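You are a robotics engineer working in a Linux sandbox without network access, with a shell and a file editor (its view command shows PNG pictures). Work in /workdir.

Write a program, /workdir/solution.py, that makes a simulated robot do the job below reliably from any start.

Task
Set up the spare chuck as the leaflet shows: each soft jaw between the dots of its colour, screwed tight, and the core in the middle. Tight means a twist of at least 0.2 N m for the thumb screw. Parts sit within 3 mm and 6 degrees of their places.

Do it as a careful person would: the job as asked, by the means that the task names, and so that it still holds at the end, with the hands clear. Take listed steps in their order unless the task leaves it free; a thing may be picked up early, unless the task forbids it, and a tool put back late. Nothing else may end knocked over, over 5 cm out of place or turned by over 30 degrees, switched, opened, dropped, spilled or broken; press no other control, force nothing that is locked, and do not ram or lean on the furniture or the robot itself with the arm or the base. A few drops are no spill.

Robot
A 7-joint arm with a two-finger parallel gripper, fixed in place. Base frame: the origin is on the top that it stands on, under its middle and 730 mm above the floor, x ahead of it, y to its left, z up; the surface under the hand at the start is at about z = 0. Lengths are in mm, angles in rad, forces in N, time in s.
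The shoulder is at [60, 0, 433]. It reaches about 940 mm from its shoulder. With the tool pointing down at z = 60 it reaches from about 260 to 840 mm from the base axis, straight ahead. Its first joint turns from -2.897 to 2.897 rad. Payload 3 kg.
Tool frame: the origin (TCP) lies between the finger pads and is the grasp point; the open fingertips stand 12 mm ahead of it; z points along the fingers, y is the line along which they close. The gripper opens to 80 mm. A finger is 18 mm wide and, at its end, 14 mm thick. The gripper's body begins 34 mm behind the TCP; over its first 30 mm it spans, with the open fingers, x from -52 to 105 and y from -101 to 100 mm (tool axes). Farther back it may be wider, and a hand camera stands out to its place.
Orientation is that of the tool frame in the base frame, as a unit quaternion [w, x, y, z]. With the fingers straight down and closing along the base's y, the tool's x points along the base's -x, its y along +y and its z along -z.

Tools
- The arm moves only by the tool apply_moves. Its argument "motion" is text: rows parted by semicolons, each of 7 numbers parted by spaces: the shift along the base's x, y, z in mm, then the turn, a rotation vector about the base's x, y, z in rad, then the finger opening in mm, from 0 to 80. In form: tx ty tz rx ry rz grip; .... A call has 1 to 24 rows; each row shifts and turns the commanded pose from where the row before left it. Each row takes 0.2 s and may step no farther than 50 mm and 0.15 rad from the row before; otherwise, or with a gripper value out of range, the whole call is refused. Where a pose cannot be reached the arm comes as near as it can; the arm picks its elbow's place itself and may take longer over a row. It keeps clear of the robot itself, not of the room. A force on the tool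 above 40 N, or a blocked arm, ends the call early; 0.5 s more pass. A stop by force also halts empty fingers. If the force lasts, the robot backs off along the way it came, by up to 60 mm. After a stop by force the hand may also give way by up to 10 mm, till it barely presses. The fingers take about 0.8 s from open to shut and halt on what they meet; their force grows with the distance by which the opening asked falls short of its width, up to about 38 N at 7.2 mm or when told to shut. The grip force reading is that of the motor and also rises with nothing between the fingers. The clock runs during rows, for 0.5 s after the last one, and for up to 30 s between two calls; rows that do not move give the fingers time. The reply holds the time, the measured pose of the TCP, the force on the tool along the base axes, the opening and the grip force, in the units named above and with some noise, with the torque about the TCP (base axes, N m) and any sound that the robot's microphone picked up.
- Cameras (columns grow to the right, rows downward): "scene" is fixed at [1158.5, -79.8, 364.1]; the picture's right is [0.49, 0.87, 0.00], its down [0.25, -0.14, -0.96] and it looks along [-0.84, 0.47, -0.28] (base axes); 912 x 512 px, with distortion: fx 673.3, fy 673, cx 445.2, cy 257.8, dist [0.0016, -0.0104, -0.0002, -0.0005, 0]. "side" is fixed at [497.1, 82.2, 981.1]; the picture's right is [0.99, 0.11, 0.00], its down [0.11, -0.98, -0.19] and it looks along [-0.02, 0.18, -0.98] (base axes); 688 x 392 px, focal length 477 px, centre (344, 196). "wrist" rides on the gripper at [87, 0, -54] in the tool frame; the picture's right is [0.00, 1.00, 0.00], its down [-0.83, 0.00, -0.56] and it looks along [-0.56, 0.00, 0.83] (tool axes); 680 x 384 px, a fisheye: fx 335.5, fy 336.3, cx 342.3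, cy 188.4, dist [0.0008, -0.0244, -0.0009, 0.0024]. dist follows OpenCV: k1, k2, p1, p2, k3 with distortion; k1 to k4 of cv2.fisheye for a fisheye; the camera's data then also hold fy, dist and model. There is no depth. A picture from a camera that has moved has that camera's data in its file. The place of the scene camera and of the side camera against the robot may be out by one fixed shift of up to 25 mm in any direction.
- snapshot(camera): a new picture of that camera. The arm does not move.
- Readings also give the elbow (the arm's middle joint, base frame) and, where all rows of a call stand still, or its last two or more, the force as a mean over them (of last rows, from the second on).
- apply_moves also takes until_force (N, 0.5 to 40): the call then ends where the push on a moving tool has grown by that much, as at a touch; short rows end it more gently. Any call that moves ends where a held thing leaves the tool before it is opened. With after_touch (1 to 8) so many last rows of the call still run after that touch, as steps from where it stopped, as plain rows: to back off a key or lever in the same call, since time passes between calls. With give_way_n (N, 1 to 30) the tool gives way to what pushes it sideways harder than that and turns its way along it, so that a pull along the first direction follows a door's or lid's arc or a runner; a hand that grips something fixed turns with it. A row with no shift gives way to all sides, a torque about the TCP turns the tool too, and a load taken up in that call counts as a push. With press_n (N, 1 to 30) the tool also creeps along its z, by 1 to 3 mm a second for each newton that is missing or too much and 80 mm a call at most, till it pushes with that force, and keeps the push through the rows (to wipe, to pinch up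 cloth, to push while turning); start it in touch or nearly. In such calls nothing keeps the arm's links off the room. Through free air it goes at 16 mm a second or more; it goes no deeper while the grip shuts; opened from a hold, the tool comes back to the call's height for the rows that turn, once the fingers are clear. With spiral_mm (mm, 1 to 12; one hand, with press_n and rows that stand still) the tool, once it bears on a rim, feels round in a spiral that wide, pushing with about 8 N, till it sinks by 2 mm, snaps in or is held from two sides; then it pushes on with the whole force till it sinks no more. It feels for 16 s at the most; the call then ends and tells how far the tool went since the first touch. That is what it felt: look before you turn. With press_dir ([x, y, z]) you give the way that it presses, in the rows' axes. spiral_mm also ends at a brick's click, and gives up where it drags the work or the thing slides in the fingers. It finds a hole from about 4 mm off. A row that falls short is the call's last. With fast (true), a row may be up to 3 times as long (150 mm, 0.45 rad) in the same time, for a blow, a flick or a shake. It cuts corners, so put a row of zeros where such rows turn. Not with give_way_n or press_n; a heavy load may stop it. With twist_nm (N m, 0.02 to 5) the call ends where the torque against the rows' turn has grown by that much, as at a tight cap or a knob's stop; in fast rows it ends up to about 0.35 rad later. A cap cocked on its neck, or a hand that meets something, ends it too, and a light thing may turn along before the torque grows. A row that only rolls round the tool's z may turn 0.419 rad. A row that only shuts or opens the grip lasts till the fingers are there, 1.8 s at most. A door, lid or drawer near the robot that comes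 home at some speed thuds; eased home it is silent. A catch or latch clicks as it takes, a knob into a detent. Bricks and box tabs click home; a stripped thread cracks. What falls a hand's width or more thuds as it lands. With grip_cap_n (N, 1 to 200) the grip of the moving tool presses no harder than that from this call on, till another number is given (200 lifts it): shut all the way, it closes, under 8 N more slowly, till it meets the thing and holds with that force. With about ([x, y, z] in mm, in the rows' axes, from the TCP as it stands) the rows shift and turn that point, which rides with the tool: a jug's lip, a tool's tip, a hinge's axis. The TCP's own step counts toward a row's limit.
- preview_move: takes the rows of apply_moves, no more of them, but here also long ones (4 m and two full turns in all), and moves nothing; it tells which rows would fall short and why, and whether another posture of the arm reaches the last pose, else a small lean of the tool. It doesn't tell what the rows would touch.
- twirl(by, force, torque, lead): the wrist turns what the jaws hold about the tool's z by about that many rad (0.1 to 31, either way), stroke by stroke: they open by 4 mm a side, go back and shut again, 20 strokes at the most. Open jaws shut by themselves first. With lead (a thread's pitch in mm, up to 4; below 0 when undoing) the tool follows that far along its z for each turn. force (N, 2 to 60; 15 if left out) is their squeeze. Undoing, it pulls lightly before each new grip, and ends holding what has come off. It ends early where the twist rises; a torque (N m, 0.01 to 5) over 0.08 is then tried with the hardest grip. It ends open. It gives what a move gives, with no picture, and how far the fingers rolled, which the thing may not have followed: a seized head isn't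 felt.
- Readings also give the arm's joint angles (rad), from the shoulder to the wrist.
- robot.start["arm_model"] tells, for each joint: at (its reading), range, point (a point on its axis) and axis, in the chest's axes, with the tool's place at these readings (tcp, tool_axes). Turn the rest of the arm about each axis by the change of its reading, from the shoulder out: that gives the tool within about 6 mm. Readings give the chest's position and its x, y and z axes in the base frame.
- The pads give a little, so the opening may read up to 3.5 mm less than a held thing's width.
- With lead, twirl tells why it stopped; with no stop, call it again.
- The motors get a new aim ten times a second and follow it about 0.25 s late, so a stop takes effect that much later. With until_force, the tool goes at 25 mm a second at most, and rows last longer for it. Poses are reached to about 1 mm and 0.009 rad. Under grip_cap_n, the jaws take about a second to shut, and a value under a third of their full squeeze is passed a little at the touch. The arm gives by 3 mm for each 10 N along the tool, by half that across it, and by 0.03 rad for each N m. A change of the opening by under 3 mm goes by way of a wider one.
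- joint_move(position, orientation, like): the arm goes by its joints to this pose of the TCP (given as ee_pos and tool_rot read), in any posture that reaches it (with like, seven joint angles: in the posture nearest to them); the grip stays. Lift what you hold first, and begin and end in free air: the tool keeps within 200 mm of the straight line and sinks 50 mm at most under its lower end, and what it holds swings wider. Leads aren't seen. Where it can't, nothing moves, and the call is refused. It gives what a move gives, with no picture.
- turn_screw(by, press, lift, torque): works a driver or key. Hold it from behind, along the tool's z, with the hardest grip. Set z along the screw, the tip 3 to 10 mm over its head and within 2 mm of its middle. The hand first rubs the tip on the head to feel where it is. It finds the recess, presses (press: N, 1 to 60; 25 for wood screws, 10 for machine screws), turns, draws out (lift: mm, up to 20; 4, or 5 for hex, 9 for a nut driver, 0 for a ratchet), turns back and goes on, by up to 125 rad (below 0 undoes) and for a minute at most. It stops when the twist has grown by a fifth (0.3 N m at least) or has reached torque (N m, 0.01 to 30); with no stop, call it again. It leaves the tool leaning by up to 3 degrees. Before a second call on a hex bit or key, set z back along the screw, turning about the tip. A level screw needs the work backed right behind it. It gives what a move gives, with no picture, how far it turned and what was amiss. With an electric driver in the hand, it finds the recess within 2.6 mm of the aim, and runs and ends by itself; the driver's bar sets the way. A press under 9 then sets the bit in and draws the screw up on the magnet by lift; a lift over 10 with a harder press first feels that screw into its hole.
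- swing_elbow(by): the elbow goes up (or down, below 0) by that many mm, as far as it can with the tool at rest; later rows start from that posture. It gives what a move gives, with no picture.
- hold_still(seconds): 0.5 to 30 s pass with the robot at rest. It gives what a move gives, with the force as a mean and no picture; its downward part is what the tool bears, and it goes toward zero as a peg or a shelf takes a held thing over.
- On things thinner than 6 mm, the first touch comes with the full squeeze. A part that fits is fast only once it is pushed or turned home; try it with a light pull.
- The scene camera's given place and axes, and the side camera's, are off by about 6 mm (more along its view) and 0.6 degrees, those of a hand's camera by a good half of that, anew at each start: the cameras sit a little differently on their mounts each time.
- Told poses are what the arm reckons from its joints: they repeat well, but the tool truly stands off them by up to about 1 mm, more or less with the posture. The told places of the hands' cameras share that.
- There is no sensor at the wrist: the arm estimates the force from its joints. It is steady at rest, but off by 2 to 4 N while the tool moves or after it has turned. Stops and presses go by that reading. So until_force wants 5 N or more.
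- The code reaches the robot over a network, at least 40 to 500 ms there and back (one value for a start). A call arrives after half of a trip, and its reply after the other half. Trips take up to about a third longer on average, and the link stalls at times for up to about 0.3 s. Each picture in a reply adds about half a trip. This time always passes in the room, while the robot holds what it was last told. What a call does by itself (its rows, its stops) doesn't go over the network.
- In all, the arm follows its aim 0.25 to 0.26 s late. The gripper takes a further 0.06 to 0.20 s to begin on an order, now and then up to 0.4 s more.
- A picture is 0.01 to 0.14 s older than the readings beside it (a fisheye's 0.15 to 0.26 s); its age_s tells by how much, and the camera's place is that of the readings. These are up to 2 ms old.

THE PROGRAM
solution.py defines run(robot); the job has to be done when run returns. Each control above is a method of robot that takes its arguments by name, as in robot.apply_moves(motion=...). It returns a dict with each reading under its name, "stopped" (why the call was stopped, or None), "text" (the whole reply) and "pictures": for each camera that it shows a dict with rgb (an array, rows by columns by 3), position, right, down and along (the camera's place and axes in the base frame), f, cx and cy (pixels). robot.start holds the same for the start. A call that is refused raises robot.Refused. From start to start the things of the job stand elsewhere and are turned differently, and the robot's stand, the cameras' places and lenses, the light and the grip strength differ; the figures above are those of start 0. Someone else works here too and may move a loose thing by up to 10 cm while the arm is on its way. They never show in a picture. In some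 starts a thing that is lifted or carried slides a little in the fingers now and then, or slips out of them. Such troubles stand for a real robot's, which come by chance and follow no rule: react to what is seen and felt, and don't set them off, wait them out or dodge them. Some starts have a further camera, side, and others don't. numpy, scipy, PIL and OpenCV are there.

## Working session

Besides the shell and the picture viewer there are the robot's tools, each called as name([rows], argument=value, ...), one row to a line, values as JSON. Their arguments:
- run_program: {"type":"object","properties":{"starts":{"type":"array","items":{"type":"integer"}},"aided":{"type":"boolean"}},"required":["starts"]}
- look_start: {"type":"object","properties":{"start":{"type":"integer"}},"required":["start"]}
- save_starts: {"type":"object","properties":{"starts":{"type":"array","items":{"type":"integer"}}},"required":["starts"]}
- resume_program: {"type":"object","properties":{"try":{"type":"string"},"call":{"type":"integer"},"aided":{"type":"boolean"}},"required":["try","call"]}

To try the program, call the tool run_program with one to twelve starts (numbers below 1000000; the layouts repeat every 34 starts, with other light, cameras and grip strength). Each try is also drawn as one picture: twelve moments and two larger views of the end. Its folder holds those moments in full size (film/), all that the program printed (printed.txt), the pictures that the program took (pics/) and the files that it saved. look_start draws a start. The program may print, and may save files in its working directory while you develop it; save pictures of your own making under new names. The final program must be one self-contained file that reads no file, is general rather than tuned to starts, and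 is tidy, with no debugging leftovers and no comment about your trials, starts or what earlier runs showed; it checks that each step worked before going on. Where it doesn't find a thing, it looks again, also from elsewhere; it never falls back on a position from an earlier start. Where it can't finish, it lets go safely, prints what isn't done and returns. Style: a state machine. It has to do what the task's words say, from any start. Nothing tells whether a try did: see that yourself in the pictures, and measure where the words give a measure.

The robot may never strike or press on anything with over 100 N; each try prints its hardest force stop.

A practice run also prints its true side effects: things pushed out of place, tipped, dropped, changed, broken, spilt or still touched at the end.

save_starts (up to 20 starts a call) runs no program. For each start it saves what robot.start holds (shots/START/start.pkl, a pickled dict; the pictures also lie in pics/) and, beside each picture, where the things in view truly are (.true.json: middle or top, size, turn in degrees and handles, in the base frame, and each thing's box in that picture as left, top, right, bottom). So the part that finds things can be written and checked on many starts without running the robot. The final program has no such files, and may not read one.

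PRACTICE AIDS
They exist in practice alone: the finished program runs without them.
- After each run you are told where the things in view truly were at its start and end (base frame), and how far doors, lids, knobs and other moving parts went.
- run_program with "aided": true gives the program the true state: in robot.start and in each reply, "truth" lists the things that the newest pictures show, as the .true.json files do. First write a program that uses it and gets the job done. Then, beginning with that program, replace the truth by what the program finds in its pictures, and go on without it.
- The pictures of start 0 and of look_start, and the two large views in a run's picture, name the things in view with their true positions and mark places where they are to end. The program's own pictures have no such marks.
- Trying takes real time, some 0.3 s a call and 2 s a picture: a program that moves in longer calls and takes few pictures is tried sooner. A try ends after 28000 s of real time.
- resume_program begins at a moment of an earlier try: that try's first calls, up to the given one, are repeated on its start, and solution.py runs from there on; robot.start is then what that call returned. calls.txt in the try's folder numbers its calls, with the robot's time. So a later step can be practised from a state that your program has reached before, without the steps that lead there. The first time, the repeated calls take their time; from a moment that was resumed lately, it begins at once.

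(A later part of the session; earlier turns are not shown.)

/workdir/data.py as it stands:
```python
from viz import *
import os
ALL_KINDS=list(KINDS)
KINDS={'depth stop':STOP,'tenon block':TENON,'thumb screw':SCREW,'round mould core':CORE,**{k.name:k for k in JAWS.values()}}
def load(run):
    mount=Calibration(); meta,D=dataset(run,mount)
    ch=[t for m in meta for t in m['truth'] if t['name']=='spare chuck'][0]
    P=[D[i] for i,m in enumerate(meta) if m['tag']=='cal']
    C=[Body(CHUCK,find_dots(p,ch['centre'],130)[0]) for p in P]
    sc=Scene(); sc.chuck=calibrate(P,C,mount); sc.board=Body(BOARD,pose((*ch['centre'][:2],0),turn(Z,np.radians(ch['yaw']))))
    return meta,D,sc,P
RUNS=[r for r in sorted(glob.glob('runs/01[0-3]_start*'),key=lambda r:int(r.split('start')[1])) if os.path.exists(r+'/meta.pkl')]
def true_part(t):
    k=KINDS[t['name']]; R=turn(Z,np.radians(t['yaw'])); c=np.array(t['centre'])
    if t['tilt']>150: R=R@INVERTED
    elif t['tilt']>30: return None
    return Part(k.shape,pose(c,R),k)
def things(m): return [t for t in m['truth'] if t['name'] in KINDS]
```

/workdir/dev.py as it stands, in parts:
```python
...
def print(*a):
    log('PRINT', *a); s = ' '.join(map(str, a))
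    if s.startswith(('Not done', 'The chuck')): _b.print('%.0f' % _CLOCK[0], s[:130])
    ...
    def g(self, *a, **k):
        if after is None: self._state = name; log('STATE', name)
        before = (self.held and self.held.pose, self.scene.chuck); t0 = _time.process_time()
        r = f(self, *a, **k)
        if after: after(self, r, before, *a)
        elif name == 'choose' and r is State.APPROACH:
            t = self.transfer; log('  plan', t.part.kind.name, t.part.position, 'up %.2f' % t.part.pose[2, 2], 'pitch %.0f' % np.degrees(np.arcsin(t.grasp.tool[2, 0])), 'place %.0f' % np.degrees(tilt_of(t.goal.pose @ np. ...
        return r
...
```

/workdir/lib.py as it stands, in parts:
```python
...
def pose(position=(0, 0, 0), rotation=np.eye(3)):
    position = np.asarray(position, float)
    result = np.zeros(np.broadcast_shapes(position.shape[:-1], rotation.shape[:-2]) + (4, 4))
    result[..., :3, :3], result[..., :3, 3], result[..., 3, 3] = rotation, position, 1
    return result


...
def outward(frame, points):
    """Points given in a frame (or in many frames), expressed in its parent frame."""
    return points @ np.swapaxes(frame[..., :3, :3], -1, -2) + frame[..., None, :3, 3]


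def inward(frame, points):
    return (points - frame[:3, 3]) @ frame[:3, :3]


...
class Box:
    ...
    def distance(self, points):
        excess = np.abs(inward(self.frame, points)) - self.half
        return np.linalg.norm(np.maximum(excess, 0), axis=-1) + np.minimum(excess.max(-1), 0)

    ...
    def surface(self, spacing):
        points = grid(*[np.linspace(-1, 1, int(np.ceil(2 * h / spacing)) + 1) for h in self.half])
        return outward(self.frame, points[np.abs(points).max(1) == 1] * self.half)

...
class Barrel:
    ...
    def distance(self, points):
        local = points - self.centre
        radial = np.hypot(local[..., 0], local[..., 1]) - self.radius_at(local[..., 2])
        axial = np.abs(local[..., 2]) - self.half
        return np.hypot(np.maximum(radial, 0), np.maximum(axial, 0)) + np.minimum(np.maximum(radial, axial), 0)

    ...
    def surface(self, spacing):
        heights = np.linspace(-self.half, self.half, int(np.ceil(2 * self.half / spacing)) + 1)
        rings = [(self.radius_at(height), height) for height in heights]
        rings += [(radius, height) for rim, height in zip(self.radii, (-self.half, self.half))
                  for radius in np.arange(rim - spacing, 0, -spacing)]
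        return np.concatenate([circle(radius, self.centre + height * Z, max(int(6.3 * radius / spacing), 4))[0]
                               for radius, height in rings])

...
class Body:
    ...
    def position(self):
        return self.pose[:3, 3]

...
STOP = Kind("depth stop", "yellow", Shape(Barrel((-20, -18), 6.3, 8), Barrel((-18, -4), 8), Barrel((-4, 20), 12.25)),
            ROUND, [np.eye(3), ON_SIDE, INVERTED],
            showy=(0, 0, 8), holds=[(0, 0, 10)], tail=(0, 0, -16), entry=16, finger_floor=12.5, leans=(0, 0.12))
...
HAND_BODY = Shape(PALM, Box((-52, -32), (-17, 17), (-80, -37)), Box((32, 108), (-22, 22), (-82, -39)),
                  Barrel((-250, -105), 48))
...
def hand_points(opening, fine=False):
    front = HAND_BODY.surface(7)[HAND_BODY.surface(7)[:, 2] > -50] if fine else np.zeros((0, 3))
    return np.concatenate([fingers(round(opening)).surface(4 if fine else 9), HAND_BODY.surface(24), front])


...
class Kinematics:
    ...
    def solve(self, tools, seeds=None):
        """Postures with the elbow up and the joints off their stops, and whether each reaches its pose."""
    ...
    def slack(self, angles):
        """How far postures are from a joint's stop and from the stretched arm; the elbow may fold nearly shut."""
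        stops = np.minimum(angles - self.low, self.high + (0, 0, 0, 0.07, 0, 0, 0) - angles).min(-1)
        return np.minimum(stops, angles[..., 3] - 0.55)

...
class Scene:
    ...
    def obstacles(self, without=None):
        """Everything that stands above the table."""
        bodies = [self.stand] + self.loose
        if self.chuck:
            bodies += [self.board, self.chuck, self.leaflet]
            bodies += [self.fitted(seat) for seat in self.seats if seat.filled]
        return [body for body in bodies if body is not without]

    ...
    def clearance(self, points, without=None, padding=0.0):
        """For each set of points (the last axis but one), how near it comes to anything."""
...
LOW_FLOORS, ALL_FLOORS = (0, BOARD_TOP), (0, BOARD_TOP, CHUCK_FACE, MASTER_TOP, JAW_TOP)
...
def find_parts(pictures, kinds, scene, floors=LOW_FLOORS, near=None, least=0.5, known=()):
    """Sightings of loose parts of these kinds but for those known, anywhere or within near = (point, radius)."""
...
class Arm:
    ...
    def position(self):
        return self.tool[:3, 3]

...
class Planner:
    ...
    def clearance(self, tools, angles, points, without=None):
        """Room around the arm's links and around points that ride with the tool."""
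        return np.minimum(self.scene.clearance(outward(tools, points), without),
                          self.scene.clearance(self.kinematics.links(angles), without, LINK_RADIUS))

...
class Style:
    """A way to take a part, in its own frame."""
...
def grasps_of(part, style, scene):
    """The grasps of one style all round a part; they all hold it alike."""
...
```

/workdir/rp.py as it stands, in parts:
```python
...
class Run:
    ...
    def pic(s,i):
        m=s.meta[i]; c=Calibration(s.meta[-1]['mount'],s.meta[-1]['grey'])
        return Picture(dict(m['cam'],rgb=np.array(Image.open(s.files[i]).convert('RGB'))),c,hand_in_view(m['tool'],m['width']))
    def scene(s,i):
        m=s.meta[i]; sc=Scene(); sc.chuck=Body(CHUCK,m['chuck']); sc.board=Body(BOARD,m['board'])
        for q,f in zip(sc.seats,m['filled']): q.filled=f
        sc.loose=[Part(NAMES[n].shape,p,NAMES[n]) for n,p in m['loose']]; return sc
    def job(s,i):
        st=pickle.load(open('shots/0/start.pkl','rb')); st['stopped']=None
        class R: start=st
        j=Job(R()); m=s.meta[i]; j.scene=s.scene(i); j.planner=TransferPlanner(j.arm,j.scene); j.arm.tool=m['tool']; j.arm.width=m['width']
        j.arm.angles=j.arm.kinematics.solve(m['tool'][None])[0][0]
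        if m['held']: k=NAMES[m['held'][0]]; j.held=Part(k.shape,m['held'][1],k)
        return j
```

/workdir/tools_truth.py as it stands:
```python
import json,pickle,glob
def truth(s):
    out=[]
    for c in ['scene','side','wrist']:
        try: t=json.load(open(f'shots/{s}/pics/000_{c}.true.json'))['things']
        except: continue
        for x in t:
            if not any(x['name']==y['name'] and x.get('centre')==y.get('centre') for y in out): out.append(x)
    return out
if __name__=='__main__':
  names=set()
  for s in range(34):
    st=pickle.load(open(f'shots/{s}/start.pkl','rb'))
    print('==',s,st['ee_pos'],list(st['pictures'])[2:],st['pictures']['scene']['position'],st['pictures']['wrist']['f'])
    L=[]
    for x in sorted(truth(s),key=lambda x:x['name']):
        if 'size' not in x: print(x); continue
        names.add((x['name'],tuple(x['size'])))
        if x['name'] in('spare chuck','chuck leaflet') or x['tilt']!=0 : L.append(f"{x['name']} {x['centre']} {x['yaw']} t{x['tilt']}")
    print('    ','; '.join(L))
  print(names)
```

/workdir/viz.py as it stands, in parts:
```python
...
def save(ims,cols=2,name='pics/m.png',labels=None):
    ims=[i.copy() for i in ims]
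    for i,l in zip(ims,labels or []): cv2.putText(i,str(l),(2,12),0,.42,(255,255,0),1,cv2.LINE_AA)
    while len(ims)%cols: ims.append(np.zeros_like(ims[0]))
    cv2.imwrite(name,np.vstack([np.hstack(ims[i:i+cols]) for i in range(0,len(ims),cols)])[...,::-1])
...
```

```bash
cd /workdir && cat t28.py; cat t9.py | head -40; grep -n "PRINT\|plan\|note" runs/020_start18/log.txt | head -30 | cut -c1-230
```

```text
from rp import *
r=Run('019_start7'); n=len(r.meta)-1; j=r.job(n); j.held=None
j.arm.tool=pose((430.3,312.3,146.8),r.meta[n]['tool'][:3,:3]); j.arm.width=51.3; j.arm.angles=j.arm.kinematics.solve(j.arm.tool[None],np.array([[1.99,1.02,-1.02,2.46,.28,.15,1.46]]))[0][0]
seat=j.scene.seats[-1]; seat.filled=True; place=j.scene.fitted(seat)
top=place.position*(1,1,0)+Z*(place.skin()[:,2].max()+8); print(top, j.arm.angles)
for side in (0,1.6):
    V=list(islice(j.planner.viewpoints(top,150,j.riders(),slant=.6,heading=np.pi+side),4)); print(len(V),[j.planner.has_route(v,j.riders()) for v in V],[j.arm.kinematics.forward(v[None])[0][0,:3,3].round() for v in V])
print(j.planner.clearance(j.arm.tool[None],j.arm.angles[None],j.riders()))
r=Run('019_start9'); n=len(r.meta)-1; j=r.job(n)
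print([(p.kind.name,p.position.round()) for p in j.scene.loose])
m=[m for m in r.meta if any(k=='tenon block' and abs(P[2,2])<.5 for k,P in m['loose'])][-1]; P=[P for k,P in m['loose'] if k=='tenon block' and abs(P[2,2])<.5][0]
p=Part(TENON.shape,P,TENON); j.scene.loose.append(p); print(P)
for cl in (Y,Z):
  for pitch in (28,35,40,45,50):
    G=grasps_of(p,Style(cl,np.array((0,0,4.)),np.radians(pitch),0,0),j.scene)
    if not G: print(cl,pitch,'no contact'); continue
    T=np.array([g.tool for g in G]); a,ok=j.arm.kinematics.solve(T)
    print(cl,pitch,ok*1,j.arm.kinematics.slack(a),j.planner.clearance(T,a,HAND_BODY.surface(24)),T[0,:3,3],G[0].price)
import lib
lib.LEAST_CONTACT=0
print('--')
for pitch in (0,10,20,28,35,40,45,50):
    G=grasps_of(p,Style(Z,np.array((0,0,4.)),np.radians(pitch),0,0),j.scene)
    if not G: continue
    T=np.array([g.tool for g in G]); a,ok=j.arm.kinematics.solve(T)
    print(pitch,'contact %.0f'%(85-G[0].price/2*85),G[0].width,ok[:2]*1,j.arm.kinematics.slack(a)[:2],j.planner.clearance(T,a,HAND_BODY.surface(24))[:2],T[0,:3,3])
lib.LEAST_CONTACT=20
import time; from t9 import desc
t0=time.time()
for t in j.planner.transfers([p]):
    print(t and (desc(t),t.grasp.opening,t.grasp.play,t.grasp.tool[:3,3]),time.time()-t0)
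from data import *
from tools_truth import truth
import time,sys
from multiprocessing import Pool
class R:
    def __init__(s,st): s.start=st
def part_of(t):
    k=KINDS[t['name']]; Rz=turn(Z,np.radians(t['yaw'])); c=np.array(t['centre'],float)
    Rr=Rz@(INVERTED if t['tilt']>150 else k.rests[1] if t['tilt']>30 else np.eye(3))
    p=Part(k.shape,pose(c,Rr),k); fl=0 if t['foot_top_z'][0]<4 else 8
    p.pose[2,3]+=fl-p.skin()[:,2].min(); return p
def setup(s):
    st=pickle.load(open(f'shots/{s}/start.pkl','rb')); st.setdefault('stopped',None); arm=Arm(R(st)); sc=Scene(); T=truth(s)
    ch=[t for t in T if t['name']=='spare chuck']
    if not ch: return None
    f=pose((*ch[0]['centre'][:2],0),turn(Z,np.radians(ch[0]['yaw']))); sc.chuck=Body(CHUCK,f); sc.board=Body(BOARD,f)
    sc.loose=[part_of(t) for t in T if t['name'] in KINDS]
    return arm,sc,TransferPlanner(arm,sc)
def desc(t): 
    g=t.grasp; return '%s p%.0f>%.0f r%.0f $%.1f'%(t.part.kind.name[:3],np.degrees(tilt_of(g.tool))*np.sign(g.tool[2,0]+1e-9),np.degrees(tilt_of(t.goal.pose@np.linalg.inv(g.held))),t.goal.rise,t.price)
def settle(p,G):
    k=p.kind; up=G[2,2]
    if up>.9: Rr=turn(Z,np.arctan2(G[1,0],G[0,0]))
    elif k.is_round: Rr=turn(Z,np.arctan2(G[1,2],G[0,2])+np.pi/2)@k.rests[1]
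    else: Rr=G[:3,:3]
    p.pose=pose(G[:3,3],Rr); p.pose[2,3]+=8-p.skin()[:,2].min()
def chain(pl,p,seats):
    out=[]
    for k in range(4):
        i,t=next(((i,t) for i,t in enumerate(pl.transfers(p,seats)) if t),(None,None))
        if not t: return None,out
        if i==0: return t,out
        out.append(['','UP','BOARD','TWIST'][i]+' '+desc(t)); pl.shun(t); settle(p,t.goal.pose)
    return None,out
def one(s):
    x=setup(s)
    if x is None: return f'{s} -'
    arm,sc,pl=x; out=[]; t0=time.time()
    for step in sc.steps:
        for p in sorted([p for p in sc.loose if any(p.kind is q.kind for q in step)],key=lambda p:abs(p.pose[2,2])):
31:70   note depth [862. 248.  28.] up1.0 q0.78
32:70   note tenon [225. 437.  19.] up1.0 q0.88; tenon [218. 231.  19.] up1.0 q0.88; tenon [356. 145.  11.] up1.0 q0.82
33:70   note red s [234. 349.  20.] up1.0 q0.93
34:70   note yello [169. 349.  20.] up1.0 q0.94
35:70   note blue  [299. 349.  20.] up1.0 q0.91
36:70   note thumb [704. 251.  33.] up1.0 q0.83; thumb [769. 250.  33.] up1.0 q0.81; thumb [625. 267.  33.] up1.0 q0.67
37:70   note core [739. 371.  34.] up1.0 q0.80
39:70   plan depth stop [861.95 248.38  28.  ] up 1.00 pitch 28 place 28 depth stop rise 8.0 open 36 $3.0 cpu 4.0
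44:88 PRINT approach: the depth stop is not seen where it was
52:104   note depth [853. 337.  20.] up0.0 q0.67
54:104 PRINT choose: no way to take the depth stop as it was seen
62:138   note depth [853. 337.  20.] up0.0 q0.66
64:138 PRINT choose: no way to take the depth stop as it was seen
72:167   note depth [853. 337.  20.] up0.0 q0.66
74:167 PRINT choose: no way to take the depth stop as it was seen
82:199   note depth [854. 337.  20.] up0.0 q0.66
84:199 PRINT choose: no way to take the depth stop as it was seen
92:229   note depth [853. 337.  20.] up0.0 q0.64
94:229 PRINT choose: no way to take the depth stop as it was seen
102:260   note depth [853. 337.  20.] up0.0 q0.67
104:260 PRINT choose: no way to take the depth stop as it was seen
112:289   note depth [853. 337.  20.] up0.0 q0.67
114:289 PRINT choose: no way to take the depth stop as it was seen
122:318   note depth [853. 337.  20.] up0.0 q0.67
124:318 PRINT choose: no way to take the depth stop as it was seen
132:347   note depth [853. 337.  20.] up0.0 q0.64
134:347 PRINT choose: no way to take the depth stop as it was seen
142:376   note depth [853. 337.  20.] up0.0 q0.66
144:376 PRINT choose: no way to take the depth stop as it was seen
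148:394 PRINT Not done: depth stop, tenon block at red, tenon block at yellow, tenon block at blue, red soft jaw, yellow soft jaw, blue soft jaw, thumb screw at red, thumb screw at yellow, thumb screw at blue, core
```

```bash
cd /workdir && export OMP_NUM_THREADS=1 OPENBLAS_NUM_THREADS=1 && cat > t30.py <<'EOF'
from rp import *
from t9 import desc
r=Run('020_start18'); n=len(r.meta)-1
m=[m for m in r.meta if any(k=='depth stop' and abs(P[2,2])<.5 for k,P in m['loose'])]
print(len(m))
j=r.job(n)
import re
T=[t for t in r.meta[-1]['truth'] or [] if t['name']=='depth stop']; print(T)
for i,mm in enumerate(r.meta):
    T=[t for t in mm['truth'] or [] if t['name']=='depth stop']
    if T: print(i,mm['tag'],T[0]['centre'],T[0]['tilt'],T[0]['yaw']); 
    if i>16: break
pics=[r.pic(i) for i in (n-1,n)]
S=find_parts(pics,[STOP],j.scene,ALL_FLOORS,least=.5)
print([(s.part.pose,s.quality) for s in S])
p=S[0].part; j.scene.loose.append(p)
import pickle; pickle.dump(p.pose,open('/tmp/p18.pkl','wb'))
K=j.arm.kinematics
for cl in (Y,Z):
  for pitch in (0,20,28,35,40,45,50,55,60):
    G=grasps_of(p,Style(cl,np.array((0,0,10.)),np.radians(pitch),0,0),j.scene)
    if not G: print(cl,pitch,'no contact'); continue
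    T=np.array([g.tool for g in G]); a,ok=K.solve(T)
    print(cl,pitch,ok*1,K.slack(a),a[:,3],j.planner.clearance(T,a,HAND_BODY.surface(24)))
EOF
timeout 300 python t30.py 2>&1 | cut -c1-260
```

```text
0
[{'name': 'depth stop', 'centre': [854.0, 336.0, 21.0], 'size': [25.0, 25.0, 40.0], 'yaw': -174.0, 'tilt': 90, 'foot_top_z': [6.0, 36.0]}]
0 find_chuck [863.0, 248.0, 28.0] 0 -102.0
1 find_chuck [863.0, 248.0, 28.0] 0 -102.0
2 find_chuck [863.0, 248.0, 28.0] 0 -102.0
3 find_chuck [863.0, 248.0, 28.0] 0 -102.0
4 find_chuck [863.0, 248.0, 28.0] 0 -102.0
5 find_chuck [863.0, 248.0, 28.0] 0 -102.0
6 survey [863.0, 248.0, 28.0] 0 -102.0
7 survey [863.0, 248.0, 28.0] 0 -102.0
8 survey [863.0, 248.0, 28.0] 0 -102.0
9 survey [863.0, 248.0, 28.0] 0 -102.0
10 survey [863.0, 248.0, 28.0] 0 -102.0
11 survey [863.0, 248.0, 28.0] 0 -102.0
12 survey [863.0, 248.0, 28.0] 0 -102.0
13 survey [863.0, 248.0, 28.0] 0 -102.0
14 approach [854.0, 336.0, 21.0] 90 -174.0
15 search [854.0, 336.0, 21.0] 90 -174.0
16 search [854.0, 336.0, 21.0] 90 -174.0
17 search [854.0, 336.0, 21.0] 90 -174.0
[(array([[ -0.99,   0.  ,  -0.11, 853.37],
       [ -0.11,  -0.  ,   0.99, 336.94],
       [  0.  ,   1.  ,   0.  ,  20.21],
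       [  0.  ,   0.  ,   0.  ,   1.  ]]), np.float64(0.6628073858466587))]
[0. 1. 0.] 0 [0 0] [-0.15 -0.15] [0.4 0.4] [-0.97 -0.97]
[0. 1. 0.] 20 [0 0] [-0.15 -0.15] [0.4 0.4] [12.35 -3.9 ]
[0. 1. 0.] 28 [0 0] [-0.15 -0.15] [0.4 0.4] [18.5  -2.54]
[0. 1. 0.] 35 [0 0] [-0.15 -0.15] [0.4 0.4] [15.88 -2.79]
[0. 1. 0.] 40 [0 0] [-0.15 -0.15] [0.4 0.4] [10.24 -6.82]
[0. 1. 0.] 45 [0 0] [-0.15 -0.15] [0.4 0.4] [ 3.26 -8.3 ]
[0. 1. 0.] 50 [0 0] [-0.15 -0.15] [0.4 0.4] [-1.16 -8.34]
[0. 1. 0.] 55 no contact
[0. 1. 0.] 60 no contact
[0. 0. 1.] 0 [0 0 0 0 0 0 0 0 0 0 0 0 0 0 0 0 0 0 0 0 0 0 0 0] [-0.15 -0.15 -0.15 -0.15 -0.15 -0.15 -0.15 -0.15 -0.15 -0.15 -0.15 -0.15 -0.15 -0.15 -0.15 -0.15 -0.15 -0.15 -0.15 -0.15 -0.15 -0.15 -0.15 -0.15] [0.4 0.4 0.4 0.4 0.4 0.4 0.4 0.4 0.4 0.4 0.4 0.4 0.
[0. 0. 1.] 20 [0 0 0 0 0 0 0 0 0 0 0 0 0 0 0 0 0 0 0 0 0 0 0 0] [-0.15 -0.15 -0.15 -0.15 -0.15 -0.15 -0.15 -0.15 -0.15 -0.15 -0.15 -0.15 -0.15 -0.15 -0.15 -0.15 -0.15 -0.15 -0.15 -0.15 -0.15 -0.15 -0.15 -0.15] [0.4 0.4 0.4 0.4 0.4 0.4 0.4 0.4 0.4 0.4 0.4 0.4 0
[0. 0. 1.] 28 [0 0 0 0 0 0 0 0 0 0 0 0 0 0 0 0 0 0 0 0 0 0 0 0] [-0.15 -0.15 -0.15 -0.15 -0.15 -0.15 -0.15 -0.15 -0.15 -0.15 -0.15 -0.15 -0.15 -0.15 -0.15 -0.15 -0.15 -0.15 -0.15 -0.15 -0.15 -0.15 -0.15 -0.15] [0.4 0.4 0.4 0.4 0.4 0.4 0.4 0.4 0.4 0.4 0.4 0.4 0
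[0. 0. 1.] 35 [0 0 0 0 0 0 0 0 0 0 0 0 0 0 0 0 0 0 0 0 0 0 0 0] [-0.15 -0.15 -0.15 -0.15 -0.15 -0.15 -0.15 -0.15 -0.15 -0.15 -0.15 -0.15 -0.15 -0.15 -0.15 -0.15 -0.15 -0.15 -0.15 -0.15 -0.15 -0.15 -0.15 -0.15] [0.4 0.4 0.4 0.4 0.4 0.4 0.4 0.4 0.4 0.4 0.4 0.4 0
[0. 0. 1.] 40 [0 0 0 0 0 0 0 0 0 0 0 0 0 0 0 0 0 0 0 0 0 0 0 0] [-0.15 -0.15 -0.15 -0.15 -0.15 -0.15 -0.15 -0.15 -0.15 -0.15 -0.15 -0.15 -0.15 -0.15 -0.15 -0.15 -0.15 -0.15 -0.15 -0.15 -0.15 -0.15 -0.15 -0.15] [0.4 0.4 0.4 0.4 0.4 0.4 0.4 0.4 0.4 0.4 0.4 0.4 0
[0. 0. 1.] 45 [0 0 0 0 0 0 0 0 0 0 0 0 0 0 0 0 0 0 0 0 0 0 0 0] [-0.15 -0.15 -0.15 -0.15 -0.15 -0.15 -0.15 -0.15 -0.15 -0.15 -0.15 -0.15 -0.15 -0.15 -0.15 -0.15 -0.15 -0.15 -0.15 -0.15 -0.15 -0.15 -0.15 -0.15] [0.4 0.4 0.4 0.4 0.4 0.4 0.4 0.4 0.4 0.4 0.4 0.4 0
[0. 0. 1.] 50 [0 0 0 0 0 0 0 0 0 0 0 0 0 0 0 0 0 0 0 0 0 0 0 0] [-0.15 -0.15 -0.15 -0.15 -0.15 -0.15 -0.15 -0.15 -0.15 -0.15 -0.15 -0.15 -0.15 -0.15 -0.15 -0.15 -0.15 -0.15 -0.15 -0.15 -0.15 -0.15 -0.15 -0.15] [0.4 0.4 0.4 0.4 0.4 0.4 0.4 0.4 0.4 0.4 0.4 0.4 0
[0. 0. 1.] 55 [0 0 0 0 0 0 0 0 0 0 0 0 0 0 0 0 0 0 0 0 0 0 0 0] [-0.15 -0.15 -0.15 -0.15 -0.15 -0.15 -0.15 -0.15 -0.15 -0.15 -0.15 -0.15 -0.15 -0.15 -0.15 -0.15 -0.15 -0.15 -0.15 -0.15 -0.15 -0.15 -0.15 -0.15] [0.4 0.4 0.4 0.4 0.4 0.4 0.4 0.4 0.4 0.4 0.4 0.4 0
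[0. 0. 1.] 60 [0 0 0 0 0 0 0 0 0 0 0 0 0 0 0 0 0 0 0 0 0 0 0 0] [-0.15 -0.15 -0.15 -0.15 -0.15 -0.15 -0.15 -0.15 -0.15 -0.15 -0.15 -0.15 -0.15 -0.15 -0.15 -0.15 -0.15 -0.15 -0.15 -0.15 -0.15 -0.15 -0.15 -0.15] [0.4 0.4 0.4 0.4 0.4 0.4 0.4 0.4 0.4 0.4 0.4 0.4 0
```

```bash
cd /workdir && grep -n "PRINT\|plan" runs/020_start15/log.txt | head -30 | cut -c1-200; n=$(grep -n "hand met" runs/020_start15/log.txt | head -1 | cut -d: -f1); sed -n "$((n-14)),$((n+3))p" runs/020_start15/log.txt | cut -c1-260
```

```text
39:49   plan depth stop [590.16 412.44  28.  ] up 1.00 pitch 0 place 0 depth stop rise 4.0 open 36 $1.0 cpu 0.3
67:84 PRINT depth stop: in place
69:84   plan tenon block [320.62 137.57   5.75] up 0.00 pitch 40 place 50 tenon block at blue rise 5.0 open 22 $6.5 cpu 0.8
103:121 PRINT tenon block at blue: in place
105:121   plan tenon block [413.36 440.26  18.7 ] up 1.00 pitch 0 place 0 tenon block at yellow rise 0 open 22 $0.8 cpu 0.1
135:155 PRINT tenon block at yellow: in place
146:167   plan tenon block [ 75.59 221.98  18.7 ] up 1.00 pitch 55 place 55 None rise 0.0 open 27 $7.2 cpu 6.0
154:184 PRINT choose: no way to take the tenon block as it was seen
165:204 PRINT choose: no way to take the tenon block as it was seen
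180:229   plan tenon block [ 75.19 222.28  18.7 ] up 1.00 pitch 55 place 55 None rise 0.0 open 27 $7.2 cpu 6.1
188:246 PRINT choose: no way to take the tenon block as it was seen
199:266 PRINT choose: no way to take the tenon block as it was seen
209:282 PRINT choose: no way to take the tenon block as it was seen
275:476 PRINT choose: no way to take the tenon block as it was seen
285:495   plan tenon block [ 74.79 222.63  18.7 ] up 1.00 pitch 55 place 55 None rise 0.0 open 27 $7.9 cpu 6.0
295:514 PRINT pick: the hand met something on its way to the tenon block
321:547   plan tenon block [ 74.06 220.79  18.7 ] up 1.00 pitch 55 place 55 None rise 0.0 open 27 $9.1 cpu 6.8
331:566 PRINT pick: the hand met something on its way to the tenon block
357:597   plan tenon block [ 75.64 222.56  18.7 ] up 1.00 pitch 55 place 55 None rise 0.0 open 27 $8.8 cpu 6.7
365:615 PRINT choose: no way to take the tenon block as it was seen
376:636 PRINT choose: no way to take the tenon block as it was seen
391:662 PRINT choose: no way to take the tenon block as it was seen
395:672 PRINT Not done: tenon block at red, red soft jaw, yellow soft jaw, blue soft jaw, thumb screw at red, thumb screw at yellow, thumb screw at blue, core
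494     joint_move  [ 34.8 263.9 107.7] F [-0.8  1.1 -0.3] Tz 0.06 w 27.0 [ 1.67  0.28 -0.01  2.84 -0.66  0.4  -3.18]  
495     snap 73
495   note tenon [ 75. 223.  19.] up1.0 q0.74
495 STATE choose
495   plan tenon block [ 74.79 222.63  18.7 ] up 1.00 pitch 55 place 55 None rise 0.0 open 27 $7.9 cpu 6.0
495 STATE approach
503     apply_moves  [ 34.9 263.9 107.7] F [-0.8  0.9 -0.4] Tz 0.07 w 27.0   
504     joint_move  [ 35.4 263.5 125.2] F [-0.8  1.4 -1.3] Tz -0.13 w 27.0 [ 1.64  0.2   0.03  2.87 -0.59  0.44 -3.24]  
510     joint_move  [ 78.  280.  124.8] F [ 0.2  0.7 -0.4] Tz 0.06 w 27.0 [ 1.56  0.51 -0.04  2.39  0.02  1.2  -0.02]  
510     joint_move  [ 78.  279.9  73.3] F [ 0.2  0.8 -0.7] Tz -0.01 w 27.0 [ 1.51  0.67  0.    2.32 -0.01  1.11  0.  ]  
512     snap 74
512 STATE pick
513     apply_moves  [ 76.3 249.4  51.5] F [-1.   2.6  0.4] Tz 0.11 w 27.0   
514     apply_moves {'until_force': 8} [ 76.1 243.8  48.3] F [ 0.2 -1.9  2.2] Tz -0.01 w 27.0   stopped in row 4: the force on the tool changed by as much as was asked; the commanded pose now lies on the ro
514 PRINT pick: the hand met something on its way to the tenon block
514 STATE recover
515     apply_moves  [ 76.2 243.8  48.5] F [ 0.7 -2.2  1.7] Tz -0.12 w 36.0   
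518     apply_moves {'until_force': 15} [ 79.  292.9  82.3] F [ 0.5  0.5 -0.8] Tz -0.05 w 36.0   
```

```bash
cd /workdir && export OMP_NUM_THREADS=1 OPENBLAS_NUM_THREADS=1 && cat > t31.py <<'EOF'
from rp import *
r=Run('020_start15'); j=r.job(74); m=r.meta[74]
tool=pose((76.1,243.8,48.3),m['tool'][:3,:3]); print(tool.round(2))
P=outward(tool,hand_points(27,True))
for b in j.scene.obstacles():
    d=b.distance(P); 
    if d.min()<25: print(getattr(b,'kind',None) and b.kind.name,b.position.round(),d.min().round(1),P[d.argmin()].round(),inward(tool,P[d.argmin()]).round())
print([ (t['name'],t['centre']) for t in m['truth'] if 'centre' in t][:14])
Image.fromarray(r.pic(74).rgb.astype('uint8')).save('pics/m.png')
EOF
timeout 300 python t31.py 2>&1 | cut -c1-600; ls runs/020_start15 runs/020_start15/film | head -30
```

```text
[[ -0.03  -1.    -0.04  76.1 ]
 [ -0.57   0.05  -0.82 243.8 ]
 [  0.82  -0.    -0.57  48.3 ]
 [  0.     0.     0.     1.  ]]
None [0. 0. 0.] 24.5 [103. 231.  51.] [  9. -28.   8.]
yellow soft jaw [ 75. 340.  20.] 2.4 [ 63. 315.  34.] [-52.  17. -49.]
tenon block [ 75. 223.  19.] 15.8 [ 62. 238.  37.] [-5. 13. 12.]
None [470. 290.   0.] 18.9 [ 62. 305.  27.] [-52.  17. -37.]
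[('depth stop', [470.0, 290.0, 52.0]), ('tenon block', [74.0, 222.0, 19.0]), ('red soft jaw', [233.0, 361.0, 20.0]), ('tenon block', [502.0, 271.0, 63.0]), ('yellow soft jaw', [75.0, 339.0, 20.0]), ('tenon block', [438.0, 271.0, 63.0]), ('blue soft jaw', [300.0, 348.0, 20.0]), ('round mould core', [740.0, 370.0, 35.0]), ('thumb screw', [640.0, 250.0, 33.0]), ('thumb screw', [705.0, 250.0, 33.0]), ('thumb screw', [770.0, 250.0, 33.0]), ('spare chuck', [470.0, 290.0, 35.0]), ('chuck kit board', [470.0, 320.0, 21.0])]
runs/020_start15:
calls.txt
film
film.png
log.txt
meta.pkl
pics
printed.txt
solution.py

runs/020_start15/film:
00_0s.png
01_26s.png
02_60s.png
03_95s.png
04_121s.png
05_154s.png
06_203s.png
07_254s.png
08_323s.png
09_452s.png
10_562s.png
11_672s.png
```

View /workdir/pics/m.png

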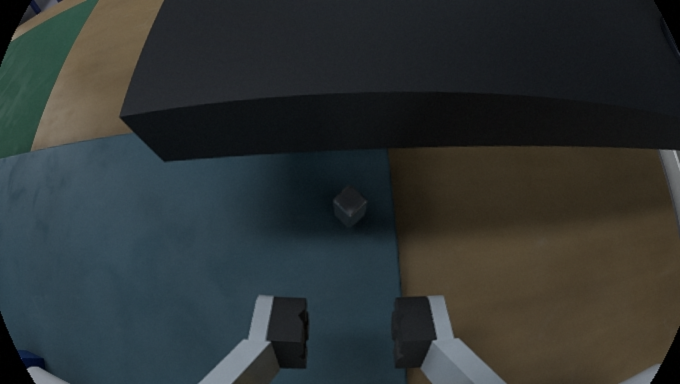

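```bash
cd /workdir && export OMP_NUM_THREADS=1 OPENBLAS_NUM_THREADS=1 && cat > t32.py <<'EOF'
from rp import *
for s in (11,14,27,28,30):
    r=Run(f'020_start{s}'); last=None; print('start',s)
    seen=[]
    for i,m in enumerate(r.meta):
        for t in m['truth'] or []:
            if t['name']=='thumb screw' and t['centre'][2]<40:
                k=(tuple(np.round(t['centre'])),t['tilt'])
                if not any(np.linalg.norm(np.subtract(k[0],o[0]))<3 and abs(k[1]-o[1])<10 for o in seen): seen.append(k); print('  ',i,m['tag'],'t%.0f'%m['time'],[int(v) for v in k[0]],k[1])
EOF
timeout 300 python t32.py 2>&1 | cut -c1-200; for s in 11 14 27 28 30; do echo $s; grep "note.*thumb\|PRINT approach" runs/020_start$s/log.txt | cut -c1-170 | head -6; done
```

```text
start 11
   0 find_chuck t4 [640, 250, 33] 0
   0 find_chuck t4 [705, 250, 33] 0
   0 find_chuck t4 [765, 231, 33] 5
   47 tighten t612 [770, 169, 32] 180
   62 set_down t986 [304, 357, 17] 76
start 14
   0 find_chuck t3 [640, 250, 33] 0
   0 find_chuck t3 [710, 232, 33] 4
   0 find_chuck t3 [770, 250, 33] 0
   47 tighten t678 [708, 169, 32] 180
   55 set_down t781 [307, 357, 17] 76
start 27
   0 find_chuck t4 [640, 250, 33] 0
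   0 find_chuck t4 [705, 250, 33] 0
   0 find_chuck t4 [787, 234, 33] 5
   34 check_seat t366 [838, 199, 32] 180
   55 set_down t913 [308, 365, 17] 76
start 28
   0 find_chuck t4 [266, 244, 33] 0
   0 find_chuck t4 [250, 195, 33] 0
   0 find_chuck t4 [250, 130, 33] 0
start 30
   0 find_chuck t3 [250, 210, 33] 0
   0 find_chuck t3 [267, 126, 33] 1
   0 find_chuck t3 [250, 80, 33] 0
   54 tighten t868 [287, 124, 17] 76
   65 take_stock t1333 [293, 124, 17] 76
   76 take_stock t1439 [340, 218, 32] 180
   83 take_stock t1506 [451, 183, 17] 76
11
64   note thumb [704. 248.  33.] up1.0 q0.85; thumb [639. 249.  33.] up1.0 q0.81; thumb [763. 229.  33.] up1.0 q0.73
913 PRINT approach: the thumb screw is not seen where it was
928   note thumb [768. 169.  32.] up-1.0 q0.67
992   note thumb [303. 356.  17.] up0.2 q0.67
14
49   note thumb [640. 249.  33.] up1.0 q0.84; thumb [769. 249.  33.] up1.0 q0.81; thumb [710. 230.  33.] up1.0 q0.77
719 PRINT approach: the thumb screw is not seen where it was
731   note thumb [708. 169.  32.] up-1.0 q0.79
785   note thumb [307. 357.  17.] up0.2 q0.69
27
63   note thumb [640. 250.  33.] up1.0 q0.81; thumb [705. 249.  33.] up1.0 q0.79; thumb [789. 234.  33.] up1.0 q0.69
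843 PRINT approach: the thumb screw is not seen where it was
858   note thumb [838. 199.  32.] up-1.0 q0.76
919   note thumb [308. 365.  17.] up0.2 q0.66
28
45   note thumb [250. 195.  33.] up1.0 q0.84; thumb [250. 129.  33.] up1.0 q0.83; thumb [267. 244.  33.] up1.0 q0.80
30
63   note thumb [250.  81.  33.] up1.0 q0.85; thumb [250. 211.  33.] up1.0 q0.84; thumb [267. 126.  33.] up1.0 q0.72
1282 PRINT approach: the thumb screw is not seen where it was
1298   note thumb [287. 125.  17.] up0.2 q0.68
1359   note thumb [293. 125.  17.] up0.2 q0.70
1464   note thumb [340. 219.  32.] up-1.0 q0.71
1530   note thumb [452. 184.  17.] up0.2 q0.70
```

```bash
cd /workdir && export OMP_NUM_THREADS=1 OPENBLAS_NUM_THREADS=1 && cat > t32.py <<'EOF'
from rp import *
import glob
for f in sorted(glob.glob('runs/01[6-9]_*')+glob.glob('runs/020_*')):
    try: meta=pickle.load(open(f+'/meta.pkl','rb'))
    except Exception: continue
    if not meta[0].get('truth'): continue
    first=None
    for m in meta[:16]:
        for t in m['truth'] or []:
            if t['name']=='thumb screw' and t['centre'][2]<40 and 0<t['tilt']<20: first=t
    if not first: continue
    c=np.array(first['centre']); ev=[]; lastup=None
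    for i,m in enumerate(meta):
        for t in m['truth'] or []:
            if t['name']=='thumb screw' and t['centre'][2]<40:
                d=np.linalg.norm(np.array(t['centre'])-c)
                if d<6 and t['tilt']<20: lastup=(i,m['tag'],round(m['time']),t['tilt'],m['part'] and m['part'][0])
                elif d<90 and t['tilt']>20 and not ev: ev=[(i,m['tag'],round(m['time']),t['tilt'],m['part'] and m['part'][0])]
    print(f[5:],c,first['tilt'],'last up',lastup,'down',ev)
EOF
timeout 300 python t32.py 2>&1 | cut -c1-200
```

```text
018_start1 [266. 193.  33.] 1 last up (54, 'approach', 894, 2, 'thumb screw') down []
018_start21 [232. 209.  33.] 5 last up (38, 'tighten', 338, 5, 'thumb screw') down [(39, 'tighten', 414, 180, 'thumb screw')]
019_start2 [ 159. -267.   33.] 1 last up (60, 'tighten', 786, 6, 'thumb screw') down [(61, 'tighten', 866, 180, 'thumb screw')]
019_start20 [857. 167.  33.] 1 last up (48, 'tighten', 723, 6, 'thumb screw') down [(49, 'tighten', 801, 180, 'thumb screw')]
019_start26 [764. 267.  33.] 1 last up (63, 'approach', 922, 3, 'thumb screw') down []
020_start11 [765. 231.  33.] 5 last up (46, 'tighten', 533, 6, 'thumb screw') down [(47, 'tighten', 612, 180, 'thumb screw')]
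020_start14 [710. 232.  33.] 4 last up (46, 'tighten', 601, 6, 'thumb screw') down [(47, 'tighten', 678, 180, 'thumb screw')]
020_start18 [626. 267.  33.] 2 last up (44, 'search', 376, 2, 'depth stop') down []
020_start27 [788. 234.  32.] 5 last up (33, 'insert', 347, 6, 'blue soft jaw') down [(34, 'check_seat', 366, 180, 'blue soft jaw')]
020_start30 [267. 126.  33.] 1 last up (53, 'tighten', 792, 5, 'thumb screw') down [(54, 'tighten', 868, 76, 'thumb screw')]
```

```bash
cd /workdir && n=$(grep -n "does not get tight" runs/020_start8/log.txt | head -1 | cut -d: -f1); sed -n "$((n-110)),$((n+30))p" runs/020_start8/log.txt | grep "seated\|twirl\|twist\|PRINT" | cut -c1-250 | tail -42
```

```text
600   seated thumb screw at blue (np.float64(4.5),) ('q0.59 s30', array([1.61, 0.06, 4.31]))
600   seated thumb screw at blue (np.float64(6.75),) ('q0.46 s11', array([ 1.33, -0.08,  6.64]))
600   seated thumb screw at blue (np.float64(9.0),) None
682     twirl {'by': 18, 'force': 15, 'torque': 0.32, 'lead': 1.25} [522.9 256.9 107.2] F [-5.4 -4.9  1.9] Tz -0.26 w 39.0 [ 0.75  0.59 -0.2   2.23  0.32  0.34  1.  ]  
691   seated thumb screw at blue (np.float64(0.0),) ('q0.66 s40', array([-0.11, -0.05, -0.03]))
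691   seated thumb screw at blue (np.float64(2.25),) ('q0.70 s46', array([ 0.89, -0.55,  1.83]))
691   seated thumb screw at blue (np.float64(4.5),) ('q0.56 s26', array([1.68, 0.07, 4.28]))
691   seated thumb screw at blue (np.float64(6.75),) ('q0.46 s11', array([ 1.09, -0.69,  6.77]))
691   seated thumb screw at blue (np.float64(9.0),) None
772     twirl {'by': 18, 'force': 15, 'torque': 0.32, 'lead': 1.25} [522.5 256.3 107.3] F [-7.7 -4.2  2.6] Tz -0.15 w 39.0 [ 0.76  0.59 -0.2   2.24  0.36  0.34  0.97]  
782   seated thumb screw at blue (np.float64(0.0),) ('q0.67 s41', array([0.2 , 0.08, 0.08]))
782   seated thumb screw at blue (np.float64(2.25),) ('q0.69 s43', array([1.35, 0.02, 1.8 ]))
782   seated thumb screw at blue (np.float64(4.5),) None
782   seated thumb screw at blue (np.float64(6.75),) None
782   seated thumb screw at blue (np.float64(9.0),) None
847     twirl {'by': 18, 'force': 15, 'torque': 0.32, 'lead': 1.25} [523.  254.9 107.5] F [-10.1  -8.8   1.3] Tz -0.38 w 38.5 [ 0.99  0.64 -0.41  2.2   0.68  0.42  1.96]  
857   seated thumb screw at blue (np.float64(0.0),) ('q0.73 s51', array([ 0.09, -0.42,  0.08]))
857   seated thumb screw at blue (np.float64(2.25),) ('q0.73 s49', array([ 1.14, -0.55,  1.76]))
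857   seated thumb screw at blue (np.float64(4.5),) None
857   seated thumb screw at blue (np.float64(6.75),) ('q0.45 s10', array([1.27, 0.1 , 6.57]))
857   seated thumb screw at blue (np.float64(9.0),) None
863     apply_moves {'twist_nm': 0.35} [522.1 256.5 103.4] F [-0.8 -0.2  1.3] Tz 0.09 w 24.4   stopped in row 4: the torque grew by the amount asked; the commanded pose is now the measured one
867 PRINT tighten: the thumb screw at blue does not get tight
880   seated depth stop () ('q0.85 s68', array([-0.41, -0.24, -0.18]))
880   seated red soft jaw () ('q0.92 s179', array([-0.76, -0.45, -0.3 ]))
880   seated yellow soft jaw () ('q0.87 s134', array([-0.65, -0.4 , -0.41]))
880   seated blue soft jaw () ('q0.85 s97', array([0.58, 0.33, 0.21]))
880   seated thumb screw at red (np.float64(0.0),) None
880   seated thumb screw at red (np.float64(2.25),) None
880   seated thumb screw at red (np.float64(4.5),) None
880   seated thumb screw at red (np.float64(6.75),) None
880   seated thumb screw at red (np.float64(9.0),) None
880   seated thumb screw at yellow (np.float64(0.0),) None
880   seated thumb screw at yellow (np.float64(2.25),) None
880   seated thumb screw at yellow (np.float64(4.5),) None
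880   seated thumb screw at yellow (np.float64(6.75),) None
880   seated thumb screw at yellow (np.float64(9.0),) None
880   seated thumb screw at blue (np.float64(0.0),) ('q0.84 s53', array([ 0.21, -0.12, -0.39]))
880   seated thumb screw at blue (np.float64(2.25),) ('q0.83 s50', array([ 0.01, -0.45,  0.66]))
880   seated thumb screw at blue (np.float64(4.5),) ('q0.65 s28', array([ 0.11, -0.42,  4.13]))
880   seated thumb screw at blue (np.float64(6.75),) ('q0.58 s20', array([-0.02, -0.48,  6.03]))
880   seated thumb screw at blue (np.float64(9.0),) ('q0.55 s17', array([ 0.41, -0.27,  9.82]))
```

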